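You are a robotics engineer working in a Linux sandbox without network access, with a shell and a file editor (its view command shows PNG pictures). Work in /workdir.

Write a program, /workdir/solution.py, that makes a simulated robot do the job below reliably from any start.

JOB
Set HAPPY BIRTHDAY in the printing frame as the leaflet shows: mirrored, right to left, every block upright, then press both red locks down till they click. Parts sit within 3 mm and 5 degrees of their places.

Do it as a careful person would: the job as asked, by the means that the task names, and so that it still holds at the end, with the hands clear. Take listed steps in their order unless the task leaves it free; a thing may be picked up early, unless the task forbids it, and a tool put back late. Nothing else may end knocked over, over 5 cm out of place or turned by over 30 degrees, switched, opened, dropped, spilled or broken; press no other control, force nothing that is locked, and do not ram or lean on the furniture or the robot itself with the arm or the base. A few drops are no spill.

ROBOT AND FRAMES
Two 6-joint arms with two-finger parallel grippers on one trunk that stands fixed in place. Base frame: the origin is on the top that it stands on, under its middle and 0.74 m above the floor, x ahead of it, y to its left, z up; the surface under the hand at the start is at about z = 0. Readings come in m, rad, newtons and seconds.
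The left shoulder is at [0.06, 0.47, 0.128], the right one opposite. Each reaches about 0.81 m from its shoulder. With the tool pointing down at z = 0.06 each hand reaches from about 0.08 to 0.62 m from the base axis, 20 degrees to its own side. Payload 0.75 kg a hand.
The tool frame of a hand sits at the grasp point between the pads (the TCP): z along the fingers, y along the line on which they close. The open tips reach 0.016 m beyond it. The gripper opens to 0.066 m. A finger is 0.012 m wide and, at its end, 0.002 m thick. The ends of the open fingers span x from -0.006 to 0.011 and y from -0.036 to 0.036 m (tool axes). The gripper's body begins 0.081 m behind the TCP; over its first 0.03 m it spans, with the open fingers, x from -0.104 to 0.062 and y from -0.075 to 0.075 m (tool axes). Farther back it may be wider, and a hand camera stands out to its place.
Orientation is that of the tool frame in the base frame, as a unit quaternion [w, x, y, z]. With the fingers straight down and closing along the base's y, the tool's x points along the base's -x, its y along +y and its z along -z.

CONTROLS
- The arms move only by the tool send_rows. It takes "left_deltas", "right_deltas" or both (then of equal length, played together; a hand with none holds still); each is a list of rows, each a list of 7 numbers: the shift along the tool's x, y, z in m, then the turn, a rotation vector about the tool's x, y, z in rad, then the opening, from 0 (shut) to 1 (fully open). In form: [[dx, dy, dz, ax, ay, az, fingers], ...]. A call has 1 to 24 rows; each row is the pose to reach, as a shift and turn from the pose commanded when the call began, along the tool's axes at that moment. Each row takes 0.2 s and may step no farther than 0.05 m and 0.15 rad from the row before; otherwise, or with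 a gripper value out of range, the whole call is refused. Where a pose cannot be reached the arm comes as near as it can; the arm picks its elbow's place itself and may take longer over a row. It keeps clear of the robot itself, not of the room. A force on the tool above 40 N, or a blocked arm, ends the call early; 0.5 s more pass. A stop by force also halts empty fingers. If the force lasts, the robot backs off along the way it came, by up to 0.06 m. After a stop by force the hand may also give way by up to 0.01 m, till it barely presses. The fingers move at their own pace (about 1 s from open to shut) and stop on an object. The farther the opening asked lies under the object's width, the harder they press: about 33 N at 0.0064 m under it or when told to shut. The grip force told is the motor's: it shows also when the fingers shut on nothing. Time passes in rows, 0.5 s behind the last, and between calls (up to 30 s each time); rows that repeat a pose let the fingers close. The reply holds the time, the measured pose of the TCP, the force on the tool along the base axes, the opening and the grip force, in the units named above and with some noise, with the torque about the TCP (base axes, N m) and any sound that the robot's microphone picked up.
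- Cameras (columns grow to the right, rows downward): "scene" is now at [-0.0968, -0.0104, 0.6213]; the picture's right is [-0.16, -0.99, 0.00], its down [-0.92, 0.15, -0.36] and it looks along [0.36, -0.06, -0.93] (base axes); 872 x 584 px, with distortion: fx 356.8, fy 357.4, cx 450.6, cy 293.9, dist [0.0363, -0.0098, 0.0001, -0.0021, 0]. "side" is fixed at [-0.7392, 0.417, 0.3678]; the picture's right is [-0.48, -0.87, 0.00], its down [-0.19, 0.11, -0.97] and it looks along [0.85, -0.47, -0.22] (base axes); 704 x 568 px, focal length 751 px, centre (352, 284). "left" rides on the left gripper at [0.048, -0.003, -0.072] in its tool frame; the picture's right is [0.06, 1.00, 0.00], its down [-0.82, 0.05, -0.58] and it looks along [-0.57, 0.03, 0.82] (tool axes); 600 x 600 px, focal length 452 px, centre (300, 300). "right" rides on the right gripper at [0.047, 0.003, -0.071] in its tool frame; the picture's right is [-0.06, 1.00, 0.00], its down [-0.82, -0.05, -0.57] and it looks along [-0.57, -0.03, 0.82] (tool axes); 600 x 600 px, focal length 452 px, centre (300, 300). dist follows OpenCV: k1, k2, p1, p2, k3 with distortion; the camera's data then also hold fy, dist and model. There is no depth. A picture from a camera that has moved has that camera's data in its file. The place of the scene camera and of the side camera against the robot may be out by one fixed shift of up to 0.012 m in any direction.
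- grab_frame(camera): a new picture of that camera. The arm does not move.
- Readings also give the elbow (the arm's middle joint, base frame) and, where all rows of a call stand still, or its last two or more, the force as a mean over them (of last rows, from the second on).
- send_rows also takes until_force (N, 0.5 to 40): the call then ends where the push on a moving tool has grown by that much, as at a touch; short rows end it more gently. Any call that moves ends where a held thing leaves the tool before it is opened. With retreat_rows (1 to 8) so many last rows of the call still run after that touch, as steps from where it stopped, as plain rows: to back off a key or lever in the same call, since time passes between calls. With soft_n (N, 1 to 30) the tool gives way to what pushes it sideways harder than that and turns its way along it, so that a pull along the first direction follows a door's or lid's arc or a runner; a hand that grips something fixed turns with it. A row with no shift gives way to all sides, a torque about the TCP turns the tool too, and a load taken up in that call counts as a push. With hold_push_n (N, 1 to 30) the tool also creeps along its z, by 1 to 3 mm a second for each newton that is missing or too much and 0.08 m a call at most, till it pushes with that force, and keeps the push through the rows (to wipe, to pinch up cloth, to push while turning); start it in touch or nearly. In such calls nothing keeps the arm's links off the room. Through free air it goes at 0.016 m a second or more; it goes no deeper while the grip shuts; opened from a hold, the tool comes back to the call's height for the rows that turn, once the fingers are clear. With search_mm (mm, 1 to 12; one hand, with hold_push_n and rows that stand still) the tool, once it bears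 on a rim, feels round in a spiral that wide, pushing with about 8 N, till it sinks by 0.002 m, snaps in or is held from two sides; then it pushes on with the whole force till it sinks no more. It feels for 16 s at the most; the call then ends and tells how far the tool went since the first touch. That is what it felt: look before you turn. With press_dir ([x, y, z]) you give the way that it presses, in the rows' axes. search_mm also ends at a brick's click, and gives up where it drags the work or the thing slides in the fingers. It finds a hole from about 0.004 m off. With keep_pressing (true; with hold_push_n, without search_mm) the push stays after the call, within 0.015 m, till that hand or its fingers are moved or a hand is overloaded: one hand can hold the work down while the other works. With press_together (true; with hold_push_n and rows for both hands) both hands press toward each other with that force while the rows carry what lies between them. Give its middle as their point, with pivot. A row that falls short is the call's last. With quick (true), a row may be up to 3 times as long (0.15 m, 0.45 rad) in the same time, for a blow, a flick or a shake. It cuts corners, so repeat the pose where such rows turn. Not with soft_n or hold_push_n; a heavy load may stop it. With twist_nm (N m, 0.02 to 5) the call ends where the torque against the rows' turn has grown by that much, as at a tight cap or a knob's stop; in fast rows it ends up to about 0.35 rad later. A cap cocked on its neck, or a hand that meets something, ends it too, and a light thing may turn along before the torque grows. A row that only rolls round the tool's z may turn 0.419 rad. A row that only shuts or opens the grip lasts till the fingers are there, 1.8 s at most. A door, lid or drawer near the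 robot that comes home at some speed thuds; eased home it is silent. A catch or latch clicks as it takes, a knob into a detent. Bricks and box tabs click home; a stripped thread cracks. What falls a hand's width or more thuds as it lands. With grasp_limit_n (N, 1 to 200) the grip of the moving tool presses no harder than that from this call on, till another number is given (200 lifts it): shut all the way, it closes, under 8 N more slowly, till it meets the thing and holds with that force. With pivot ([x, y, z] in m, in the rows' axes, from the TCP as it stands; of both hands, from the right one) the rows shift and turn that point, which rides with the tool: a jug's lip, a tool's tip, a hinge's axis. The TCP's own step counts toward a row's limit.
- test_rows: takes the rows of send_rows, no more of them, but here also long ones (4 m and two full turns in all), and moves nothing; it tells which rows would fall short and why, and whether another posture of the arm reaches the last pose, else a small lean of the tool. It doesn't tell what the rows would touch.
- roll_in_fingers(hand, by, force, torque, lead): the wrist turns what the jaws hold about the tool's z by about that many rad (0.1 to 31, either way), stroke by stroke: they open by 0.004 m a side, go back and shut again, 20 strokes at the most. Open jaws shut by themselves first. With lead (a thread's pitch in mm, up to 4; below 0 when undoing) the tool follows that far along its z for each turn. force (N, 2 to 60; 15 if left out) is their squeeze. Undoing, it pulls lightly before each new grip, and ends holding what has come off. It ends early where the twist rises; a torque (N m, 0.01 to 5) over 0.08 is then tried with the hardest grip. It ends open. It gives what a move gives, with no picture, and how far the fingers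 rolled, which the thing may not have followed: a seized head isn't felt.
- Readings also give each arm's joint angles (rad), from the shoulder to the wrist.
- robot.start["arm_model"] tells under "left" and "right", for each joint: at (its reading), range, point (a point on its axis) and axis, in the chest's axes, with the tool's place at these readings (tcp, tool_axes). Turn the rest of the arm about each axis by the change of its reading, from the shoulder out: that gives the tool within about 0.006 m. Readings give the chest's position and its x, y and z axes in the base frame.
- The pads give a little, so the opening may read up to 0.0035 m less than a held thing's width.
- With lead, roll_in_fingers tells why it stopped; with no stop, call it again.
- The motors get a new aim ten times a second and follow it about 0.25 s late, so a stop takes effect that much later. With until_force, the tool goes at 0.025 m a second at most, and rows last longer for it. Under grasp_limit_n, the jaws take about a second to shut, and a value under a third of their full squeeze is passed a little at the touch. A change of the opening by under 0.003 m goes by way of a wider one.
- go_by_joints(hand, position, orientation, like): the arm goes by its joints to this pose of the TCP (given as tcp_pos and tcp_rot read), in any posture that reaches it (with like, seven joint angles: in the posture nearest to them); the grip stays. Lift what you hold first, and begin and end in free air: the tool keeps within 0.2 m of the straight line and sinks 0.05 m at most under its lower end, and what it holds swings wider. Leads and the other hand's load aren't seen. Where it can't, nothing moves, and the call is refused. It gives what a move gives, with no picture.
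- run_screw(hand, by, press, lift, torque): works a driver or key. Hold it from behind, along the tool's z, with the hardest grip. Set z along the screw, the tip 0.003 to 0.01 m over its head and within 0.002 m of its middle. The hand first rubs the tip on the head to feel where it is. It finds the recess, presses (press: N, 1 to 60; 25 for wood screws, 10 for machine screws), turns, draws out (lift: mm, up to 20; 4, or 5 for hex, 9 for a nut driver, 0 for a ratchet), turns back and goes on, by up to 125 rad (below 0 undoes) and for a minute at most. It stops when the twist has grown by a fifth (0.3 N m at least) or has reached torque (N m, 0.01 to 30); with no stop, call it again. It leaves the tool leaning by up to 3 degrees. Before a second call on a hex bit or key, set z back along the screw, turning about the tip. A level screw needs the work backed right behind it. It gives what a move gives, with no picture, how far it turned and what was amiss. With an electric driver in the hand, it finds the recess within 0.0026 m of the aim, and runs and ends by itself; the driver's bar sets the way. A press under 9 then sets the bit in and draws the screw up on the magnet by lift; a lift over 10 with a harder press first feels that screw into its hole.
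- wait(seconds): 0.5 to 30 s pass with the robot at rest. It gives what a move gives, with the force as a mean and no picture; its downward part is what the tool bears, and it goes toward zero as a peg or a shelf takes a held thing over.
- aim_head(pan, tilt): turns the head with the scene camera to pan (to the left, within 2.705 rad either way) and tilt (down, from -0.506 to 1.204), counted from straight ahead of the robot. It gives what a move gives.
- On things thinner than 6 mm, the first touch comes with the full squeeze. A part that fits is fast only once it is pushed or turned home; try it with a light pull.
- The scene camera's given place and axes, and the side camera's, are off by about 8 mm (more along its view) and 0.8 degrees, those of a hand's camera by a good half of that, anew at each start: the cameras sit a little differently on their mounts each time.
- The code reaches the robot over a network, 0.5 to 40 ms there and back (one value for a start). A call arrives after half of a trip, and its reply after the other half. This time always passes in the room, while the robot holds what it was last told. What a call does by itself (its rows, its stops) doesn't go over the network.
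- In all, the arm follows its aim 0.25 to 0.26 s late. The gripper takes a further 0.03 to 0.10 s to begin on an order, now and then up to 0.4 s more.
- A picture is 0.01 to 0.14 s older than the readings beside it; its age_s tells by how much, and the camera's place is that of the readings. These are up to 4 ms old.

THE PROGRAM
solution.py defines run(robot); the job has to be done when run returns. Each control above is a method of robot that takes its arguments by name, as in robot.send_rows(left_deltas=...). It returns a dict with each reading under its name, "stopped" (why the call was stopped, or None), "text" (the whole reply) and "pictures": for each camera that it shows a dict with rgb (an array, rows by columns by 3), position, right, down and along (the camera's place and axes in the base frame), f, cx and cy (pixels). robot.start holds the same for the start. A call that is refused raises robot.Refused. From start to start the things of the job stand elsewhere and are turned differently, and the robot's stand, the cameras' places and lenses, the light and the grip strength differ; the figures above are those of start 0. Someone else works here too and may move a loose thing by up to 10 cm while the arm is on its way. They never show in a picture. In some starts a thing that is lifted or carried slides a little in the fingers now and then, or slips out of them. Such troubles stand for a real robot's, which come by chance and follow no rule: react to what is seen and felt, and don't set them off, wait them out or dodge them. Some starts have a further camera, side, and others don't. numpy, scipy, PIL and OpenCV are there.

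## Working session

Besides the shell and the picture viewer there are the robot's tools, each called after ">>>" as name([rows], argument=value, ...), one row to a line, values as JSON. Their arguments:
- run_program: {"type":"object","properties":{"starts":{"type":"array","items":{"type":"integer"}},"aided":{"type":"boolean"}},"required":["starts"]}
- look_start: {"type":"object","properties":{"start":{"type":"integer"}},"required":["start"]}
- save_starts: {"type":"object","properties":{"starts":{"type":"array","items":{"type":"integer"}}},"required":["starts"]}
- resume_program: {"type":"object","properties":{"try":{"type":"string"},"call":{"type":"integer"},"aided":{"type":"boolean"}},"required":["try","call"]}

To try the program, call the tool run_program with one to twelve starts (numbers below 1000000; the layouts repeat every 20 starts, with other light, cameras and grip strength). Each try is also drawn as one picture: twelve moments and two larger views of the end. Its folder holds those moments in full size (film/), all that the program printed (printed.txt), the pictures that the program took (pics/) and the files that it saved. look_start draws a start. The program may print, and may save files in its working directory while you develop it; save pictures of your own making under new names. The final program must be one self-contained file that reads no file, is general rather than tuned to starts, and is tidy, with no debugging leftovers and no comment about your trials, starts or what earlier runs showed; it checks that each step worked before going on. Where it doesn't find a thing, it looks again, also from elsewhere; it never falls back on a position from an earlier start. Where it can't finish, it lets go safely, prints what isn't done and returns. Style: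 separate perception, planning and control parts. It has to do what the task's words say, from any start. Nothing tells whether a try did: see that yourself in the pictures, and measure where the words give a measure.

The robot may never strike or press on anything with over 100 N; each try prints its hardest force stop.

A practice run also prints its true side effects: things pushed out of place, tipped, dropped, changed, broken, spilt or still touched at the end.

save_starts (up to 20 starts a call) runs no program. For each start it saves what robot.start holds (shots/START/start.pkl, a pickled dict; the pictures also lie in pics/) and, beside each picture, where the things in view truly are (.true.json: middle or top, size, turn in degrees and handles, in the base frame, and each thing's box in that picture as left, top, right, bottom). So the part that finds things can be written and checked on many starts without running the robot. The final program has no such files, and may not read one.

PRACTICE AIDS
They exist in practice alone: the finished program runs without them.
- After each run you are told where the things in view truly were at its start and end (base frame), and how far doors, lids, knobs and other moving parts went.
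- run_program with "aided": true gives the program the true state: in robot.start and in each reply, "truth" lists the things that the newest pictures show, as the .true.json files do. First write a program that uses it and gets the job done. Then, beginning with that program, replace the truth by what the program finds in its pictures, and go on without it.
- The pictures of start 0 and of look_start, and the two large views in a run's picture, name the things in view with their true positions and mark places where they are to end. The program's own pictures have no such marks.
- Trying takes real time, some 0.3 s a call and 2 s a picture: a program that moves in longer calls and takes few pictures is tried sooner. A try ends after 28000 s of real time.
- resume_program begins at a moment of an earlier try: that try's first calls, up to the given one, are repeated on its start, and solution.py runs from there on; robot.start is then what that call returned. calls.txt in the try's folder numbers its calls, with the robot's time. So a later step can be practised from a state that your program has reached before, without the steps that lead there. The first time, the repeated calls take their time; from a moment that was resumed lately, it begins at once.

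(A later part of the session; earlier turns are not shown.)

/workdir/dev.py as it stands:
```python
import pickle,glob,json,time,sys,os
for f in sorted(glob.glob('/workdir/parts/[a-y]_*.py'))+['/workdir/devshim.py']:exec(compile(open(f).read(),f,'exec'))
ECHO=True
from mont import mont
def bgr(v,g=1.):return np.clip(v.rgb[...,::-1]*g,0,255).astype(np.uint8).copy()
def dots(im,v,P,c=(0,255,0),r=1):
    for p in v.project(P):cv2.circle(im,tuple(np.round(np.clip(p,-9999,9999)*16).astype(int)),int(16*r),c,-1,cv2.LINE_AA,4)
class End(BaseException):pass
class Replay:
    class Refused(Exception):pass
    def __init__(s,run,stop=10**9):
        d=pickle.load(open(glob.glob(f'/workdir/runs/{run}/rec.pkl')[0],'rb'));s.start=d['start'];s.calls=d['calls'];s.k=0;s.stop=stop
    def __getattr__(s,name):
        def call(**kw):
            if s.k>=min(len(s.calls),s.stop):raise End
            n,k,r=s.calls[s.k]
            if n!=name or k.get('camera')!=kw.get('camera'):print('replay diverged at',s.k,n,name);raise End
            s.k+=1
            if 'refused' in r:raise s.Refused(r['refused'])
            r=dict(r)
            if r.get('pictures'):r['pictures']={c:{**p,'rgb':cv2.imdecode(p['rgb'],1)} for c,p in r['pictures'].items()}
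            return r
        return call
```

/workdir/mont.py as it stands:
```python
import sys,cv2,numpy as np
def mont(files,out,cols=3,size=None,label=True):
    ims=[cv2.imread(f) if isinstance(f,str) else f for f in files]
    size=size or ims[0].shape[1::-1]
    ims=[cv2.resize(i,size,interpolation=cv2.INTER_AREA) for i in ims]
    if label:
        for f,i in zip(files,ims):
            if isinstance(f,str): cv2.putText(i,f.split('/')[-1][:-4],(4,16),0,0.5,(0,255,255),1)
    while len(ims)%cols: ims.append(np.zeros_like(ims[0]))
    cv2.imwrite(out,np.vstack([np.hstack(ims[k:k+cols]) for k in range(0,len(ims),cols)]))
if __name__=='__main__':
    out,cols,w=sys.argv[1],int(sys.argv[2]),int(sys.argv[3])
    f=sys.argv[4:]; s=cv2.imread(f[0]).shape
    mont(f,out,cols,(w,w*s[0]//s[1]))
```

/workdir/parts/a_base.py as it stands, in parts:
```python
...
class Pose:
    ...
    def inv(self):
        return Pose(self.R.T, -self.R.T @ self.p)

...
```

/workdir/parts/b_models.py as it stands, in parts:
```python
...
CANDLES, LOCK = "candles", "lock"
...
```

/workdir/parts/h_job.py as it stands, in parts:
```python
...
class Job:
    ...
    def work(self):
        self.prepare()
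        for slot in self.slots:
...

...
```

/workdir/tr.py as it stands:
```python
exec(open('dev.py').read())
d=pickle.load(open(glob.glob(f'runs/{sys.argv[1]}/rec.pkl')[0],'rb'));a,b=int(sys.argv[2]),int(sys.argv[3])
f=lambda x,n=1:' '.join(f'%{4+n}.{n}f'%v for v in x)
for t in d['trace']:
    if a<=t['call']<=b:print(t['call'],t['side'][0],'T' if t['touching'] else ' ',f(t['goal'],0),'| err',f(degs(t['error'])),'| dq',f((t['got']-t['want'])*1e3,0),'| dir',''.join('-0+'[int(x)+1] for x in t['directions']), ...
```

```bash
        if not plan:
            raise Setback(f"the {part.kind} can't be gripped as it lies")
        note("plan", part.kind, plan.arm.side, plan.cost, plan.opening, "lean", np.arccos(-plan.held.R[2, 2]) / DEG, plan.detour and degs(plan.detour.step))  # dev
        return plan

    def pick(self, part, slot=None):
        """Take a part up, after two more looks at it on the way down."""
        plan = self.plan(self.arms, part, slot)
        arm = self.use(plan.arm)
        arm.travel(backed(part.pose @ plan.held.inv, 70))
        self.survey(arm.look())
        again = [new for new in self.loose if new.kind == part.kind and np.linalg.norm(new.middle - part.middle) < 25]
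        if not again:
            raise Setback(f"the {part.kind} is no longer where it was")
        part = again[0]
        plan = self.plan([arm], part, slot)
        arm.opening = plan.opening
        arm.move(backed(part.pose @ plan.held.inv, 23))
        seen = confirm(arm.look(), part)
        self.loose.remove(part)
        if not seen:
            raise Setback(f"the {part.kind} is no longer where it was")
        resting, askew = squared_up(seen.pose.R)
        part = seen.turned_to(resting) if askew < 5 * DEG else seen
        grasp = part.pose @ plan.held.inv
        side = (plan.opening - plan.width) / 2
        arm.settle(backed(grasp, 23), (2.5, side / 3, 4, 2, 2, 2))
        arm.move(grasp, pace=GENTLE, give=5)
        arm.settle(grasp, (1.2, 1.2, 0.9, 1.5, 1.5, 1.5))
        held = arm.tool.inv @ part.pose
        arm.grip()
        note("  width", arm.width, arm.reading[arm.side + "_grasp_force"], held.p)  # dev
        if abs(arm.width - plan.width) > 2.5:
            raise Setback(f"the fingers didn't get hold of the {part.kind}")
        arm.load = Part(part.kind, Pose(plan.held.R, plan.held.p + (held.p - plan.held.p) * (1, 0, 1)))
        if abs(part.bottom - TRAY_TOP) < 2.5 and box_distance(self.frame.inv([part.middle]), FRAME_BOX) > 30:
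            self.vacated.append(np.r_[part.middle[:2], part.bottom])
        self.lift(arm)
        return plan

    def lift(self, arm):
        bottom = arm.load.within(arm.tool).bottom
        arm.move(arm.tool.shifted(UP * max(CARRY_HEIGHT - bottom, 10 if bottom < 38 else 0)), pace=GENTLE)

    def put_down(self, arm, pose):
        part, width = Part(arm.load.kind, pose), arm.width
        tool = pose @ arm.load.pose.inv
        arm.move(tool.shifted(UP * (CARRY_HEIGHT - part.bottom)))
        arm.move(tool.shifted(6 * UP), pace=GENTLE)
        arm.move(tool, pace=CREEP)
        arm.let_go(width + 10)
        arm.move(backed(arm.tool, 35), pace=GENTLE)
        resting = part.turned_to(squared_up(pose.R)[0])
        self.loose.append(resting.within(Pose.at(z=part.bottom - resting.bottom)))

    def insert(self, arm, slot):
        """Lower the held part into the channel beside its place, push it home, let go and look at it."""
        def tool_for(aside, z):
            return self.frame @ Pose.at(slot.place.p[0], slot.place.p[1] + aside, z) @ arm.load.pose.inv

        def foot():
            return arm.load.within(self.frame.inv @ arm.tool).pose.p - slot.place.p + FRAME_FLOOR * UP

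        is_lock = slot.kind == LOCK
        gap, gap_tolerance = (0.0, 0.55) if is_lock else (ENTRY_GAP - 1, 2.0)
        arm.move(tool_for(gap + 3 if is_lock else ENTRY_GAP, CARRY_HEIGHT))
        self.watch(arm)
        home = tool_for(0, FRAME_FLOOR)
        if strain(arm.body, home) == np.inf or self.surroundings().room(home, arm.width, FRAME_TOP - 0.5) < -1:
            raise Setback(f"the {slot.kind} has slid too far in the fingers")
        arm.settle(tool_for(gap + 3 if is_lock else ENTRY_GAP, CARRY_HEIGHT), (2, 2, 4, 2, 2, 2))
        for _ in range(4):
            arm.move(tool_for(gap + 3 if is_lock else ENTRY_GAP, ENTRY_HEIGHT), pace=GENTLE)
            self.watch(arm)
            arm.settle(tool_for(gap, ENTRY_HEIGHT), (gap_tolerance, 0.35, 2.0, 1.0, 1.5, 0.6))
            aside = foot()[1]
            arm.move(tool_for(aside, 12.0), pace=CREEP)
            note("  entered", foot())  # dev
            if foot()[2] < 14.5:
                break
        else:
            raise Setback(f"the {slot.kind} doesn't go into the channel")
        if is_lock:
            arm.move(tool_for(0, FRAME_FLOOR + LOCK_TRAVEL), pace=CREEP)
        else:
            arm.move(tool_for(aside, FRAME_FLOOR + 0.8), tool_for(-SNUG, FRAME_FLOOR + 0.8), pace=CREEP)
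        note("  home", foot(), arm.reading[arm.side + "_force"])  # dev
        slot.part = arm.load.within(self.frame.inv @ arm.tool)
        arm.let_go(DEPTH + 9)
        arm.move(arm.rise_to(58), pace=GENTLE)
        self.check(self.watch(arm), slot)

    def check(self, view, slot):
        """See that a slot holds its part; if not, that part counts as loose again."""
        expected = Part(slot.kind, self.frame @ Pose.at(slot.place.p[0], slot.part.pose.p[1], FRAME_FLOOR + LOCK_TRAVEL * (slot.kind == LOCK and not slot.pressed)))
        seen = confirm(view, expected)
        slot.part = seen and seen.within(self.frame.inv)
        note("SET", slot.kind, seen and degs((slot.place.inv @ slot.part.pose).step))  # dev
        if not (seen and slot.holds(slot.part)):
            self.loose += [seen] if seen else []
            slot.part = None
            raise Setback(f"the {slot} doesn't sit right")

    def fill(self, slot):
        plan = self.pick(self.find(slot.kind), slot)
        if plan.detour:
            self.put_down(plan.arm, plan.detour)
        else:
            self.insert(plan.arm, slot)

    def press(self, slot):
        """Press a lock down with the shut fingers, harder and harder, till it clicks."""
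        def tips_at(height):
            return self.frame @ hand_down(*slot.part.pose.p[:2], FRAME_FLOOR + LOCK_HEIGHT + height, arm.heading) @ Pose.at(*-PAD_END)

        arm = self.use(self.arms[0])
        arm.travel(tips_at(30), opening=0.0)
        self.watch(arm)
        arm.move(tips_at(8), pace=GENTLE)
        arm.settle(tips_at(8), (1, 1.5, 2, 2, 2, 2))
        clicks = arm.clicks
        arm.move(tips_at(0), pace=CREEP)
        while arm.clicks == clicks and arm.reading[f"{arm.side}_force"][2] < 25:
            if (self.frame.inv @ arm.tool)(PAD_END)[2] < FRAME_FLOOR + LOCK_HEIGHT - 3:
                raise Setback(f"the fingers missed the {slot}")
            arm.send([arm.commanded.shifted(-2.5 * UP)] * 3)
            note("  pressing", (self.frame.inv @ arm.tool)(PAD_END), arm.reading[f"{arm.side}_force"])  # dev
        left = (self.frame.inv @ arm.tool)(PAD_END)[2] - FRAME_FLOOR - LOCK_HEIGHT
        note("PRESSED", arm.clicks - clicks, left)  # dev
        arm.move(tips_at(30), pace=GENTLE)
        if arm.clicks == clicks and left > LOCK_TRAVEL / 2:
            raise Setback(f"the {slot} doesn't go down")
        slot.pressed = True

    # ---- the whole of it -----------------------------------------------------------------------------

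    def recover(self):
        """Put down what the hand holds and take the hand up."""
        arm = self.arm
        if arm.load and arm.width > 8:
            self.lift(arm)
            spot = self.free_spot(arm, arm.load.within(arm.tool))
            self.put_down(arm, min(ways_down(arm, arm.load, spot, self.frame), key=lambda way: way[0])[1])
        elif arm.load or 0 < arm.width and arm.opening == 0:
            arm.let_go(min(arm.width + 9, FULL_OPENING))
        arm.move(arm.rise_to(60), pace=GENTLE, give=20)

    def persist(self, step, slot, done):
        for _ in range(MOST_TRIES):
            try:
                step(slot)
            except Setback as setback:
                print(f"{slot}: {setback}")
                note("SETBACK", str(slot), setback)  # dev
                self.recover()
            if done():
                return
        raise Setback(f"the {slot} didn't work in {MOST_TRIES} tries")

    def work(self):
        self.prepare()
        for slot in self.slots:
            self.persist(self.fill, slot, lambda: slot.part)
        for slot in self.slots[-2:]:
            self.persist(self.press, slot, lambda: slot.pressed)

    def finish(self):
        try:
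            if self.arm.load:
                self.arm.let_go(self.arm.width + 9)
            self.arm.park()
        except Setback as setback:
            print(f"The {self.arm.side} hand isn't back at rest: {setback}")
        undone = [f"set the {slot}" for slot in self.slots if not slot.part]
        undone += [f"press the {slot}" for slot in self.slots if slot.kind == LOCK and not slot.pressed]
        print("Not done: " + "; ".join(undone) if undone else "Both rows are set and locked.")


def run(robot):
    job = Job(robot)
    try:
        job.work()
    except Setback as setback:
        print(f"Giving up: {setback}")
    job.finish()
EOF
python3 build.py && cat > t30.py <<'EOF'
exec(open('dev.py').read())
R=Replay('005_start0');R.count=0;job=Job(R);job.frame=Pose.at(185,13,0,-4*DEG)
for kind,pose,k in(('lock',Pose.at(120,-305,8,.05),-2),('B',Pose.at(55,300,8,.1),7),('P',Pose.at(54,-325,8,-.1),3),('Y',Pose.at(243,-235,8,.1),5),('P',Pose.at(120,-235,8,3.0),3),('P',Pose.at(120,-235,8,1.5),3),('P',Pose(turn(vec(np.pi/2,0,0)),vec(120,-235,17.5)),3),('I',Pose(turn(vec(0,np.pi/2,0)),vec(120,235,20.5)),8),('A',Pose(turn(vec(0,np.pi,0)),vec(120,235,31)),2)):
    t=time.time();p=Part(kind,pose);job.vacated=[vec(120,-235,8),vec(115,240,8)]
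    pl=job.plan(job.arms,p,job.slots[k]);print('   ',round(time.time()-t,2),'wrist',(pose@pl.held.inv)(vec(0,0,-195))-pose.p, pl.detour and (pl.detour.R[2].round(2),(pl.detour@pl.held.inv)(vec(0,0,-195))-pl.detour.p))
EOF
python3 t30.py
```

```text
1623 lines
0: plan lock right 2.50 38.60 lean 12.00 None
    0.01 wrist [  1.87 -37.43 219.01] None
0: plan B left 0.79 39.00 lean 0.00 None
    0.01 wrist [  0.23  -2.29 221.9 ] None
0: plan P right 0.73 39.00 lean 0.00 None
    0.01 wrist [  0.48   4.78 221.9 ] None
0: plan Y right 1.12 39.00 lean 0.00 None
    0.01 wrist [ -0.33   3.28 221.9 ] None
0: plan P right 2.62 33.00 lean nan [120.0 -235.0 8.0 0.0 0.0 0.0]
    0.56 wrist [ -3.27   0.47 221.9 ] (array([0., 0., 1.]), array([  3.3,   0. , 221.9]))
0: plan P right 2.02 39.00 lean 0.00 None
    0.01 wrist [ -4.79   0.34 221.9 ] None
0: plan P right 20.55 39.00 lean 90.00 [123.0 -223.9 17.5 89.4 -11.8 -11.8]
    0.18 wrist [  0.   -7.2 211.4] (array([-0.,  1.,  0.]), array([ -1.86,  -6.95, 211.4 ]))
0: plan I left 21.18 26.00 lean 90.00 [112.0 251.1 20.5 58.1 75.7 -58.1]
    0.34 wrist [ 13.8   0.  211.4] (array([-1.,  0.,  0.]), array([  3.57, -13.33, 211.4 ]))
0: plan A left 28.93 37.00 lean 142.00 [117.9 229.2 25.7 -66.8 -87.1 -52.2]
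    0.52 wrist [-127.55    0.    158.12] (array([ 0.97,  0.  , -0.24]), array([  31.72, -118.39,  162.01]))/workdir/parts/h_job.py:158: RuntimeWarning: invalid value encountered in arccos
  note("plan", part.kind, plan.arm.side, plan.cost, plan.opening, "lean", np.arccos(-plan.held.R[2, 2]) / DEG, plan.detour and degs(plan.detour.step))  # dev
```

>>> run_program(starts=[2,15], aided=true)

```text
start 2: the program ran to its end; ended at 683 s after 518 calls; force stops 0; side effects: none; picture: runs/011_start2/film.png
truly, at the start (base frame, m): printing frame middle [0.168, 0.015, 0.009], turned -91.0 degrees; candle ornament block middle [0.114, -0.251, 0.02], turned -85.0 degrees; letter h block middle [0.168, -0.186, 0.02], turned -83.0 degrees; letter a block middle [0.178, 0.245, 0.02], turned -92.0 degrees; letter p block middle [0.048, -0.196, 0.02], turned -89.0 degrees; letter p block middle [0.059, -0.316, 0.02], turned -81.0 degrees; letter y block middle [0.233, -0.24, 0.02], turned -83.0 degrees; candle ornament block middle [0.118, 0.305, 0.02], turned -89.0 degrees; letter b block middle [0.058, 0.304, 0.02], turned -86.0 degrees; letter i block middle [0.118, 0.245, 0.02], turned -89.0 degrees; letter r block middle [0.108, -0.191, 0.02], turned -79.0 degrees; letter t block middle [0.119, 0.185, 0.02], turned -93.0 degrees; letter h block middle [0.173, -0.245, 0.02], turned -84.0 degrees; letter d block middle [0.178, 0.305, 0.02], turned -90.0 degrees; letter a block middle [0.054, -0.256, 0.02], turned -87.0 degrees; letter y block middle [0.058, 0.244, 0.02], turned -88.0 degrees
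truly, at the end (base frame, m): printing frame middle [0.168, 0.015, 0.009], turned -91.0 degrees; candle ornament block middle [0.192, -0.06, 0.02], turned -91.0 degrees; letter h block middle [0.143, 0.01, 0.02], turned -91.0 degrees; letter a block middle [0.143, 0.053, 0.02], turned -91.0 degrees; letter p block middle [0.192, 0.027, 0.02], turned -91.0 degrees; letter p block middle [0.192, 0.008, 0.02], turned -91.0 degrees; letter y block middle [0.193, 0.047, 0.02], turned -91.0 degrees; candle ornament block middle [0.193, 0.072, 0.02], turned -91.0 degrees; letter b block middle [0.142, -0.063, 0.02], turned -91.0 degrees; letter i block middle [0.142, -0.047, 0.02], turned -91.0 degrees; letter r block middle [0.142, -0.031, 0.02], turned -91.0 degrees; letter t block middle [0.143, -0.011, 0.02], turned -91.0 degrees; letter h block middle [0.192, -0.035, 0.02], turned -91.0 degrees; letter d block middle [0.143, 0.031, 0.02], turned -91.0 degrees; letter a block middle [0.192, -0.013, 0.02], turned -91.0 degrees; letter y block middle [0.143, 0.076, 0.02], turned -90.0 degrees
A in the far row: the right hand doesn't come to its place
B in the near row: the B is no longer where it was
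lock in the far row: the lock in the far row doesn't sit right
lock in the far row: something holds the left arm back
lock in the far row: something holds the left arm back
lock in the far row: something holds the left arm back
lock in the far row: something holds the left arm back
lock in the far row: something holds the left arm back
lock in the far row: something holds the left arm back
lock in the far row: something holds the left arm back
Giving up: the lock in the far row didn't work in 8 tries
Not done: set the lock in the far row; set the lock in the near row; press the lock in the far row; press the lock in the near row

start 15: the program ran to its end; ended at 644 s after 474 calls; force stops 0; side effects: none; picture: runs/011_start15/film.png
truly, at the start (base frame, m): printing frame middle [0.185, 0.013, 0.009], turned -94.0 degrees; candle ornament block middle [0.123, -0.228, 0.02], turned -89.0 degrees; letter h block middle [0.182, -0.167, 0.02], turned -87.0 degrees; letter a block middle [0.181, 0.249, 0.02], turned -94.0 degrees; letter p block middle [0.062, -0.17, 0.02], turned -93.0 degrees; letter p block middle [0.065, -0.29, 0.02], turned -85.0 degrees; letter y block middle [0.243, -0.225, 0.02], turned -87.0 degrees; candle ornament block middle [0.122, 0.31, 0.02], turned -91.0 degrees; letter b block middle [0.062, 0.311, 0.02], turned -87.0 degrees; letter i block middle [0.121, 0.25, 0.02], turned -91.0 degrees; letter r block middle [0.122, -0.168, 0.02], turned -83.0 degrees; letter t block middle [0.12, 0.19, 0.02], turned -95.0 degrees; letter h block middle [0.183, -0.227, 0.02], turned -88.0 degrees; letter d block middle [0.182, 0.309, 0.02], turned -91.0 degrees; letter a block middle [0.063, -0.23, 0.02], turned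 -90.0 degrees; letter y block middle [0.061, 0.251, 0.02], turned -90.0 degrees
truly, at the end (base frame, m): printing frame middle [0.185, 0.013, 0.009], turned -94.0 degrees; candle ornament block middle [0.205, -0.063, 0.02], turned -94.0 degrees; letter h block middle [0.159, 0.009, 0.02], turned -94.0 degrees; letter a block middle [0.163, 0.052, 0.02], turned -94.0 degrees; letter p block middle [0.21, 0.023, 0.02], turned -94.0 degrees; letter p block middle [0.209, 0.004, 0.02], turned -94.0 degrees; letter y block middle [0.212, 0.043, 0.02], turned -94.0 degrees; candle ornament block middle [0.214, 0.068, 0.02], turned -94.0 degrees; letter b block middle [0.155, -0.064, 0.02], turned -94.0 degrees; letter i block middle [0.156, -0.048, 0.02], turned -94.0 degrees; letter r block middle [0.157, -0.031, 0.02], turned -94.0 degrees; letter t block middle [0.159, -0.011, 0.02], turned -94.0 degrees; letter h block middle [0.206, -0.039, 0.02], turned -94.0 degrees; letter d block middle [0.161, 0.03, 0.02], turned -94.0 degrees; letter a block middle [0.208, -0.017, 0.02], turned -94.0 degrees; letter y block middle [0.164, 0.075, 0.02], turned -94.0 degrees
lock in the far row: the lock in the far row doesn't sit right
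lock in the far row: something holds the left arm back
lock in the far row: something holds the left arm back
lock in the far row: something holds the left arm back
lock in the far row: something holds the left arm back
lock in the far row: something holds the left arm back
lock in the far row: something holds the left arm back
lock in the far row: something holds the left arm back
Giving up: the lock in the far row didn't work in 8 tries
Not done: set the lock in the far row; set the lock in the near row; press the lock in the far row; press the lock in the near row
```

```bash
cd /workdir; for d in runs/011*; do echo $d; grep -E "SET|STOPPED|HEARD|PRESS|calib" $d/notes.txt | cut -c1-170; done
```

```text
runs/011_start15
13: calib 1 [0.0 0.2 0.1 -0.1 -0.9 0.0] [0.0 -0.0 0.0] [187.9 13.7 0.0] -5.15 0.00
15: calib 2 [0.0 0.3 -0.1 -0.1 -0.6 0.6] [0.2 0.7 0.0] [188.8 13.8 0.0] -4.55 0.30
17: calib 3 [-0.0 0.2 0.1 0.3 -0.9 0.9] [-0.3 0.2 -0.0] [186.8 12.6 0.0] -4.23 0.63
19: calib 4 [-0.0 0.4 -0.2 0.4 -0.8 1.2] [-0.6 -0.0 0.5] [186.5 11.1 0.0] -3.92 0.65
29: calib 1 [0.0 0.2 -0.1 -0.1 -2.7 0.0] [0.0 0.0 0.0] [196.9 11.9 0.0] -7.18 0.01
31: calib 2 [-0.0 0.0 0.2 0.1 -2.8 -3.9] [-0.1 0.0 0.0] [193.5 11.4 0.0] -3.32 0.09
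33: calib 3 [-0.0 0.1 0.2 0.1 -2.7 -3.8] [-0.1 0.2 -0.0] [193.2 11.5 0.0] -3.36 0.10
35: calib 4 [-0.0 0.2 -0.1 0.1 -2.6 -3.6] [-0.4 0.2 -0.0] [193.1 12.3 0.0] -3.63 0.30
67: SET candles [-0.2 -0.1 0.5 -0.5 -0.0 0.1]
86: SET H [-0.4 0.0 0.2 -0.5 0.1 -0.0]
106: SET A [-0.3 0.1 0.4 -0.1 -0.2 -0.1]
122: SET P [-0.4 -0.3 1.1 -0.2 0.1 0.0]
143: SET P [-0.4 -0.3 1.2 -0.3 0.1 -0.0]
160: SET Y [-0.2 0.6 0.4 -0.2 -0.0 0.0]
182: SET candles [0.3 0.5 0.4 0.5 0.1 0.2]
200: SET B [0.4 0.2 0.5 0.4 0.2 0.1]
216: SET I [0.3 0.5 0.8 0.1 0.0 -0.0]
241: SET R [-0.4 0.3 0.4 -0.1 0.2 0.0]
260: SET T [0.3 1.3 0.9 0.2 0.1 0.2]
279: SET H [-0.4 0.7 0.2 -0.5 0.1 -0.2]
297: SET D [0.2 0.8 0.2 0.6 0.0 -0.3]
315: SET A [0.1 0.7 1.2 0.0 0.1 0.1]
331: SET Y [0.2 0.5 0.7 0.2 0.0 -0.1]
350: SET lock None
350: SETBACK lock in the far row the lock in the far row doesn't sit right
363: HEARD snap
363: SETBACK lock in the far row something holds the left arm back
380: SETBACK lock in the far row something holds the left arm back
397: SETBACK lock in the far row something holds the left arm back
414: SETBACK lock in the far row something holds the left arm back
431: SETBACK lock in the far row something holds the left arm back
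448: SETBACK lock in the far row something holds the left arm back
465: SETBACK lock in the far row something holds the left arm back
runs/011_start2
13: calib 1 [-0.0 -0.0 0.1 0.2 1.0 -0.0] [-0.0 0.0 -0.0] [161.4 14.2 0.0] -2.31 0.00
15: calib 2 [0.0 0.0 -0.0 0.3 1.1 1.4] [0.0 -0.0 -0.0] [162.6 14.3 0.0] -0.84 0.04
17: calib 3 [-0.0 0.1 -0.1 0.3 1.1 1.6] [-0.4 -0.5 -0.4] [162.1 13.6 0.0] -0.73 0.12
19: calib 4 [0.0 0.1 -0.1 0.2 1.1 1.6] [-0.3 -0.6 -0.5] [162.3 13.8 0.0] -0.72 0.16
29: calib 1 [0.0 0.3 0.2 -4.1 0.0 0.0] [-0.0 0.0 0.0] [174.0 10.3 0.0] 2.32 0.01
31: calib 2 [0.0 0.5 -0.1 -4.2 0.3 3.6] [0.1 0.2 -0.0] [177.3 10.1 0.0] -1.25 0.16
33: calib 3 [-0.0 0.6 -0.1 -4.1 0.3 3.7] [0.5 1.0 -0.6] [175.7 10.4 0.0] -1.46 0.78
35: calib 4 [-0.0 0.7 -0.4 -4.1 0.4 3.8] [0.4 1.3 -0.7] [175.3 11.1 0.0] -1.52 0.83
59: SET candles [-0.3 0.0 -0.1 -0.1 0.0 -0.0]
76: SET H [-0.5 0.4 0.3 -0.1 0.1 0.0]
98: SETBACK A in the far row the right hand doesn't come to its place
123: SET A [-0.4 1.0 -0.0 0.0 -0.1 0.0]
139: SET P [-0.0 -0.2 0.4 0.0 0.1 0.2]
156: SET P [-0.5 -0.1 0.4 -0.1 0.0 0.1]
175: SET Y [-0.3 1.8 -0.3 -0.1 -0.1 0.4]
194: SET candles [0.3 0.7 0.8 0.5 0.1 -0.1]
198: SETBACK B in the near row the B is no longer where it was
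227: SET B [0.3 0.1 0.5 0.4 0.2 -0.1]
249: SET I [0.2 0.5 1.0 0.1 0.1 0.1]
267: SET R [0.1 0.7 -0.1 -0.2 -0.1 -0.1]
285: SET T [0.1 1.4 1.2 0.2 0.2 -0.2]
313: SET H [0.0 1.3 -0.0 -0.1 0.1 0.1]
333: SET D [0.3 1.0 0.1 0.4 0.0 0.1]
351: SET A [0.1 0.7 1.4 0.2 0.0 -0.0]
367: SET Y [0.1 0.6 1.0 0.3 0.0 0.1]
388: SET lock None
388: SETBACK lock in the far row the lock in the far row doesn't sit right
403: HEARD snap
403: SETBACK lock in the far row something holds the left arm back
420: SETBACK lock in the far row something holds the left arm back
437: SETBACK lock in the far row something holds the left arm back
454: SETBACK lock in the far row something holds the left arm back
471: SETBACK lock in the far row something holds the left arm back
491: SETBACK lock in the far row something holds the left arm back
509: SETBACK lock in the far row something holds the left arm back
```

```bash
cd /workdir; awk -F: '$1>=9 && $1<=36' runs/011_start2/notes.txt | grep -v calib| cut -c1-150; awk -F: '($1>=90 && $1<=99)||($1>=195 && $1<=212)||($1>=368 && $1<=404)' runs/011_start2/notes.txt | cut -c1-220; python3 tr.py 011_start2 86 98 | cut -c1-150
cat >> dev.py <<'EOF'
def pic(run,call):
    d=pickle.load(open(f'/workdir/runs/{run}/rec.pkl','rb'))
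    out=[]
    for c in np.atleast_1d(call):
        p=list(d['calls'][c-1][2]['pictures'].values())[0];out.append(cv2.imdecode(p['rgb'],1)[...,::-1].copy())
    return out
EOF
python3 -c "
exec(open('dev.py').read())
d=pickle.load(open('runs/011_start2/rec.pkl','rb'))
g=[i+1 for i,c in enumerate(d['calls']) if c[0]=='grab_frame' and 368<i<400];print(g)
mont(pic('011_start2',g[1:5]),'v/m.png',4,(480,480))"
```

```text
13:   frame 0.98 360 [0.3 0.6 1.3 -1.0 -0.5 0.1]
15:   frame 0.94 217 [2.0 0.8 -0.0 -0.1 -0.1 0.0]
17:   frame 0.99 210 [0.2 -0.4 -0.0 -0.1 -0.0 -0.1]
19:   frame 0.96 441 [0.0 -0.1 0.1 -0.1 -0.0 0.1]
21: ((L 0.93 [234.4 245.1 8.6]) (E 0.92 [174.7 183.3 7.2]) (D 0.91 [173.7 304.3 7.7]) (A 0.93 [174.1 243.7 7.1]))
23: ((E 0.92 [174.8 182.9 7.2]) (D 0.92 [173.5 303.9 7.1]) (A 0.93 [174.1 243.6 7.5]) (T 0.92 [114.4 182.7 7.7]) (I 0.94 [113.8 242.9 7.5]) (candles 0
25: ((T 0.91 [114.5 181.7 7.0]) (I 0.93 [113.8 242.4 7.2]) (candles 0.90 [112.7 303.4 9.3]) (Y 0.95 [53.4 242.1 7.8]) (B 0.87 [52.8 302.7 9.6]) (lock 
29:   frame 0.98 338 [0.5 -4.0 4.2 1.6 3.9 -0.4]
31:   frame 0.92 232 [5.3 -0.5 0.4 0.3 0.1 -0.0]
33:   frame 0.82 213 [-0.4 0.1 0.8 0.1 0.4 -0.1]
35:   frame 0.91 416 [-0.3 -0.2 -0.4 0.1 0.1 -0.0]
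98:   settled 9 [-0.1 0.9 1.1 -0.0 0.3 0.1]
98: SETBACK A in the far row the right hand doesn't come to its place
196: ((Y 0.95 [53.5 242.1 7.8]) (B 0.87 [52.9 302.8 8.7]))
196: plan B left 0.78 39.00 lean 0.00 None
198:   confirm B 0.00 [0.0 0.0 0.0 0.0 0.0 0.0]
198: SETBACK B in the near row the B is no longer where it was
201: ((I 0.90 [114.3 242.5 7.8]) (B 0.88 [101.3 277.9 7.0]) (Y 0.93 [53.9 241.7 7.5]) (lock 0.87 [54.6 179.1 4.5]))
201: plan B left 0.80 39.00 lean 0.00 None
203: ((T 0.92 [114.5 181.9 7.0]) (I 0.93 [113.8 243.5 8.5]) (B 0.88 [100.6 279.3 8.6]))
203: plan B left 0.80 39.00 lean 0.00 None
205:   confirm B 0.90 [-0.2 0.0 0.3 0.3 0.1 -0.1]
205:   settled 0 [0.5 0.1 -0.3 0.0 -0.1 0.0]
206:   settled 0 [-0.1 -0.0 -0.7 0.0 -0.1 0.0]
207:   width 24.40 21.00 [2.4 0.0 27.6]
210:   held 0.88 [0.0 0.1 0.2 0.9 0.1 -0.2]
210:   frame 0.98 50 [0.0 -0.3 0.1 -0.1 -0.1 -0.2]
210:   settled 0 [0.4 0.4 0.0 0.1 0.9 -0.1]
212:   held 0.88 [-0.0 -0.0 -0.0 0.0 0.0 0.0]
212:   frame 0.92 48 [0.1 -0.1 -0.4 -0.1 -0.0 -0.0]
371: ((T 0.54 [116.3 -329.0 9.0]) (lock 0.84 [112.1 -312.5 9.0]))
371: plan lock right 2.81 38.60 lean 8.00 None
373:   confirm lock 0.83 [-0.4 0.6 -0.4 0.1 -0.0 0.0]
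373:   settled 0 [1.0 -1.3 -1.4 -0.3 0.1 0.3]
374:   settled 0 [1.2 -0.0 -0.4 -0.0 -0.1 0.3]
375:   width 23.90 21.30 [6.9 -0.0 27.4]
378:   held 0.96 [0.2 1.4 0.2 3.5 -0.7 0.0]
378:   frame 0.75 67 [-0.6 -0.6 -0.4 -0.0 -0.0 -0.1]
379:   settled 1 [-0.7 -1.3 0.0 0.8 -0.3 0.1]
381:   held 0.88 [0.0 -0.6 1.4 1.5 -0.4 -0.3]
381:   frame 0.85 39 [0.1 -0.3 0.1 0.0 0.1 0.2]
383:   settled 2 [0.4 -0.3 1.9 0.2 0.2 0.2]
384:   entered [0.3 -0.4 11.6]
385:   home [0.8 0.2 10.9] (-1.00 -7.30 -1.70)
388:   frame 0.84 66 [0.6 0.2 -0.2 0.1 0.0 -0.0]
388:   confirm lock 0.53 [-0.2 -1.4 0.5 0.0 0.0 -2.2]
388: SET lock None
388: SETBACK lock in the far row the lock in the far row doesn't sit right
389: plan lock left 0.78 38.60 lean 0.00 None
394: ((lock 1.00 [54.1 182.9 8.9]))
394: plan lock left 0.79 38.60 lean 0.00 None
396:   confirm lock 1.00 [-0.4 0.4 -0.2 -0.7 0.0 -0.3]
396:   settled 0 [-0.9 -0.6 0.0 -0.0 -0.1 -0.2]
398:   settled 1 [0.7 -0.2 -0.8 -0.2 0.1 -0.2]
399:   width 23.90 20.60 [-0.7 0.1 27.7]
402:   held 0.77 [0.1 0.4 -0.0 1.0 0.2 0.1]
402:   frame 0.90 98 [-0.4 0.8 0.3 -0.0 -0.2 -0.1]
402:   settled 0 [-0.9 -1.0 0.5 0.0 1.1 -0.3]
403: HEARD snap
403: SETBACK lock in the far row something holds the left arm back
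87 r    187   -7   47 | err  -0.4   1.1   1.4   0.1   0.1  -0.1 | dq    3    3    0   -3   -2    3 | dir +++--0 | F    1    0    1
89 r    187   -7   46 | err  -0.3   1.2   1.4  -0.2   0.1   0.1 | dq    1    3   -1    4   -0    1 | dir -+-000 | F   -0   -4   -0
90 r    187   -7   47 | err   0.2   1.0   0.9   0.1  -0.1   0.0 | dq    2   -1    6   -1   -6    3 | dir ---0+0 | F   -0    0   -3
91 r    187   -7   46 | err  -0.9   0.2   1.6  -0.1  -0.1   0.1 | dq    0    4   -1    2   -4    1 | dir -+-000 | F   -2   -5   -1
92 r    187   -8   47 | err   0.1  -0.5   1.2  -0.1   0.1   0.1 | dq   -2    3   -1    1   -0   -1 | dir --+000 | F    1    6   -0
93 r    187   -8   46 | err  -0.1  -0.4   0.4   0.1  -0.1  -0.0 | dq   -0    0    1   -1   -3   -0 | dir +00000 | F    0    2    0
94 r    187   -8   45 | err  -0.3   0.8  -0.2   0.0  -0.0  -0.1 | dq    2   -0   -1   -0    1    1 | dir +00000 | F    0    0   -1
95 r    187   -8   45 | err  -0.2   0.9  -0.3   0.0  -0.0   0.0 | dq    2   -1   -0   -0    1    2 | dir -0-000 | F   -1   -2   -1
96 r    187   -8   46 | err   0.7   1.1  -0.0   0.0   0.2   0.0 | dq    2   -1    2   -1    2    3 | dir -+-000 | F   -0   -5    0
97 r    187   -8   46 | err  -0.1   1.0  -0.1  -0.1  -0.1  -0.0 | dq    1   -1    2    2   -1    1 | dir -+-000 | F   -3   -4   -1
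98 r    187   -8   46 | err  -0.2   0.9   0.0   0.0   0.0   0.0 | dq    2   -0    0   -0   -0    2 | dir -+-000 | F   -1   -3    0
[371, 373, 378, 381, 388, 394, 396]
```

View /workdir/v/m.png

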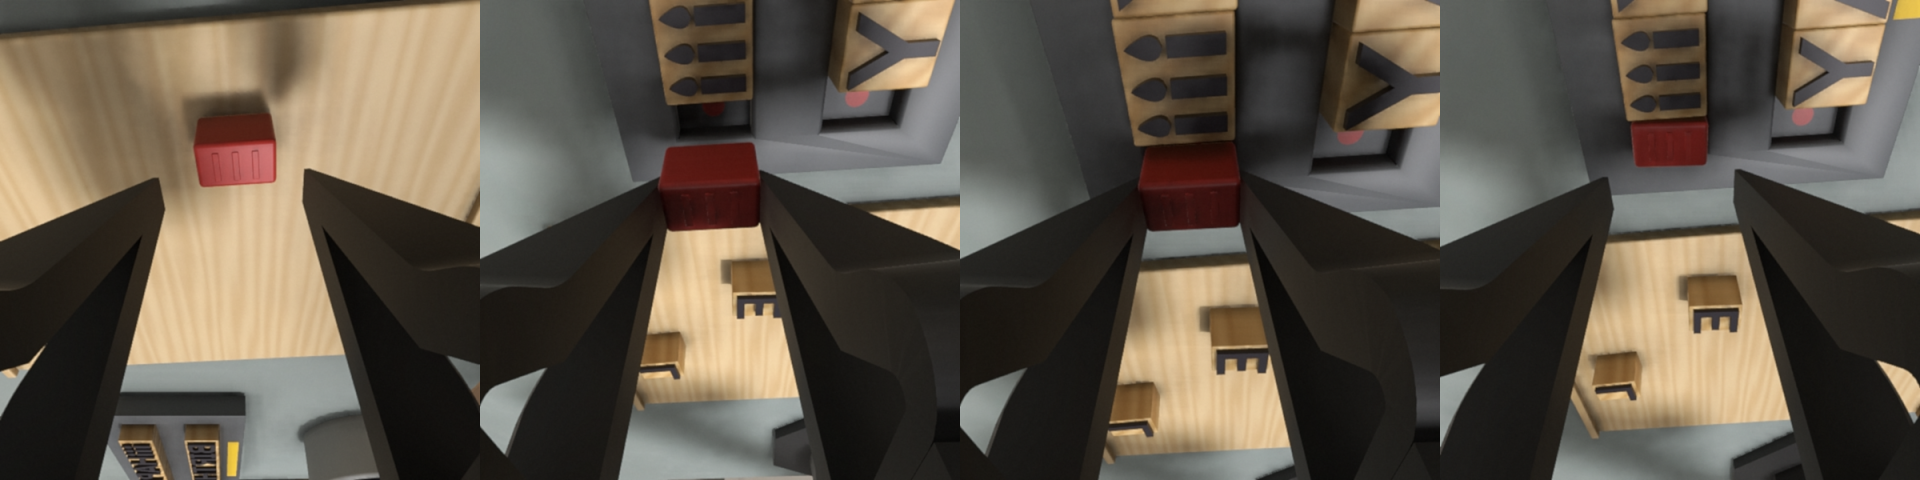

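```bash
cd /workdir; cat > t31.py <<'EOF'
exec(open('dev.py').read());ECHO=False
data=[]
_fp=fit_part
def fit_part(view,part,spread,hidden=None,reaches=(6,3,2),expected=None):
    r=_fp(view,part,spread,hidden,reaches,expected)
    who=sys._getframe(1).f_code.co_name
    if part.kind==LOCK and (not data or data[-1][2] is not view):data.append((who,run,view,part.pose if who=='fit_held' else r[0].pose,R.k,r[1],job.frame))
    return r
for run,stop in(('011_start2',402),('011_start15',362)):
    R=Replay(run,stop);R.count=0;job=Job(R)
    try:job.work()
    except End:pass
pickle.dump([(t,k,v.rgb.astype(np.float16),v.pose.R,v.pose.p,v.focal,v.centre,v.hidden,p.R,p.p,c,s,f.R,f.p) for t,k,v,p,c,s,f in data],open('lockviews.pkl','wb'))
for t,k,v,p,c,s,f in data:print(t,k,c,round(s,2),p.p,p.inv(v.pose.p))
EOF
python3 t31.py | grep -v "row:"
```

```text
read_lock 011_start2 25 0.99 [ 54.05 179.11   4.29] [-10.59 175.96 229.68]
read_lock 011_start2 39 0.83 [ 112.51 -312.58    9.74] [ 13.85 -34.07 222.1 ]
read_lock 011_start2 41 0.91 [ 111.87 -310.65    7.5 ] [-70.16 -41.35 223.03]
read_lock 011_start2 125 0.92 [ 111.82 -310.5     8.  ] [-64.59 -45.78 169.98]
read_lock 011_start2 201 0.87 [ 54.61 179.13   4.5 ] [-10.7  207.77 224.83]
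read_lock 011_start2 271 0.66 [ 53.27 182.42   6.47] [ 58.02  41.58 167.12]
read_lock 011_start2 353 1.0 [ 54.   181.09   5.89] [ -8.35 103.3  171.  ]
read_lock 011_start2 371 0.84 [ 112.1  -312.46    8.99] [ -4.12 -61.96 162.23]
confirm 011_start2 373 0.83 [ 111.67 -311.89    8.58] [ -3.81 -58.95 116.89]
fit_held 011_start2 378 0.96 [188.64  97.32  40.51] [ -5.22 -55.95  92.88]
fit_held 011_start2 381 0.88 [187.66  96.52  18.14] [ -4.36 -51.57  96.03]
confirm 011_start2 388 0.53 [188.29  91.93  11.24] [ -2.29 -48.11 131.27]
read_lock 011_start2 394 1.0 [ 54.05 182.91   8.93] [ -6.68  42.75 163.87]
confirm 011_start2 396 1.0 [ 53.66 183.34   8.76] [ -6.5   42.51 120.87]
fit_held 011_start2 402 0.77 [187.15  96.07  40.54] [-5.63 45.76 98.07]
read_lock 011_start15 25 1.0 [ 61.46 187.11   5.06] [-12.58 175.13 230.38]
read_lock 011_start15 39 0.93 [ 125.44 -289.67    5.86] [ 24.97 -50.72 222.97]
read_lock 011_start15 41 1.0 [ 126.29 -289.61    6.81] [-66.15 -51.65 221.82]
read_lock 011_start15 108 1.0 [ 125.66 -290.01    7.94] [-58.58 -42.63 166.49]
read_lock 011_start15 245 0.98 [ 61.5  189.4    7.36] [ 57.32  45.51 172.19]
read_lock 011_start15 317 1.0 [ 61.65 187.81   5.65] [ -6.94 107.74 176.54]
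read_lock 011_start15 335 1.0 [ 125.56 -289.72    7.34] [ -3.51 -72.18 155.2 ]
confirm 011_start15 337 1.0 [ 125.21 -289.85    7.58] [ -1.35 -61.06 109.01]
fit_held 011_start15 342 0.99 [217.71  91.57  39.99] [ -2.7  -56.91  85.79]
fit_held 011_start15 344 0.93 [217.75  91.89  19.94] [ -2.31 -54.29  86.45]
confirm 011_start15 350 0.54 [216.19  89.1   10.82] [ -2.36 -55.15 122.95]
read_lock 011_start15 355 1.0 [ 61.76 188.99   8.65] [ -7.73  47.2  168.84]
confirm 011_start15 357 1.0 [ 61.55 189.62   9.15] [ -8.01  46.89 125.33]
fit_held 011_start15 362 0.78 [216.01  93.22  40.28] [ -6.77  47.91 102.92]
```

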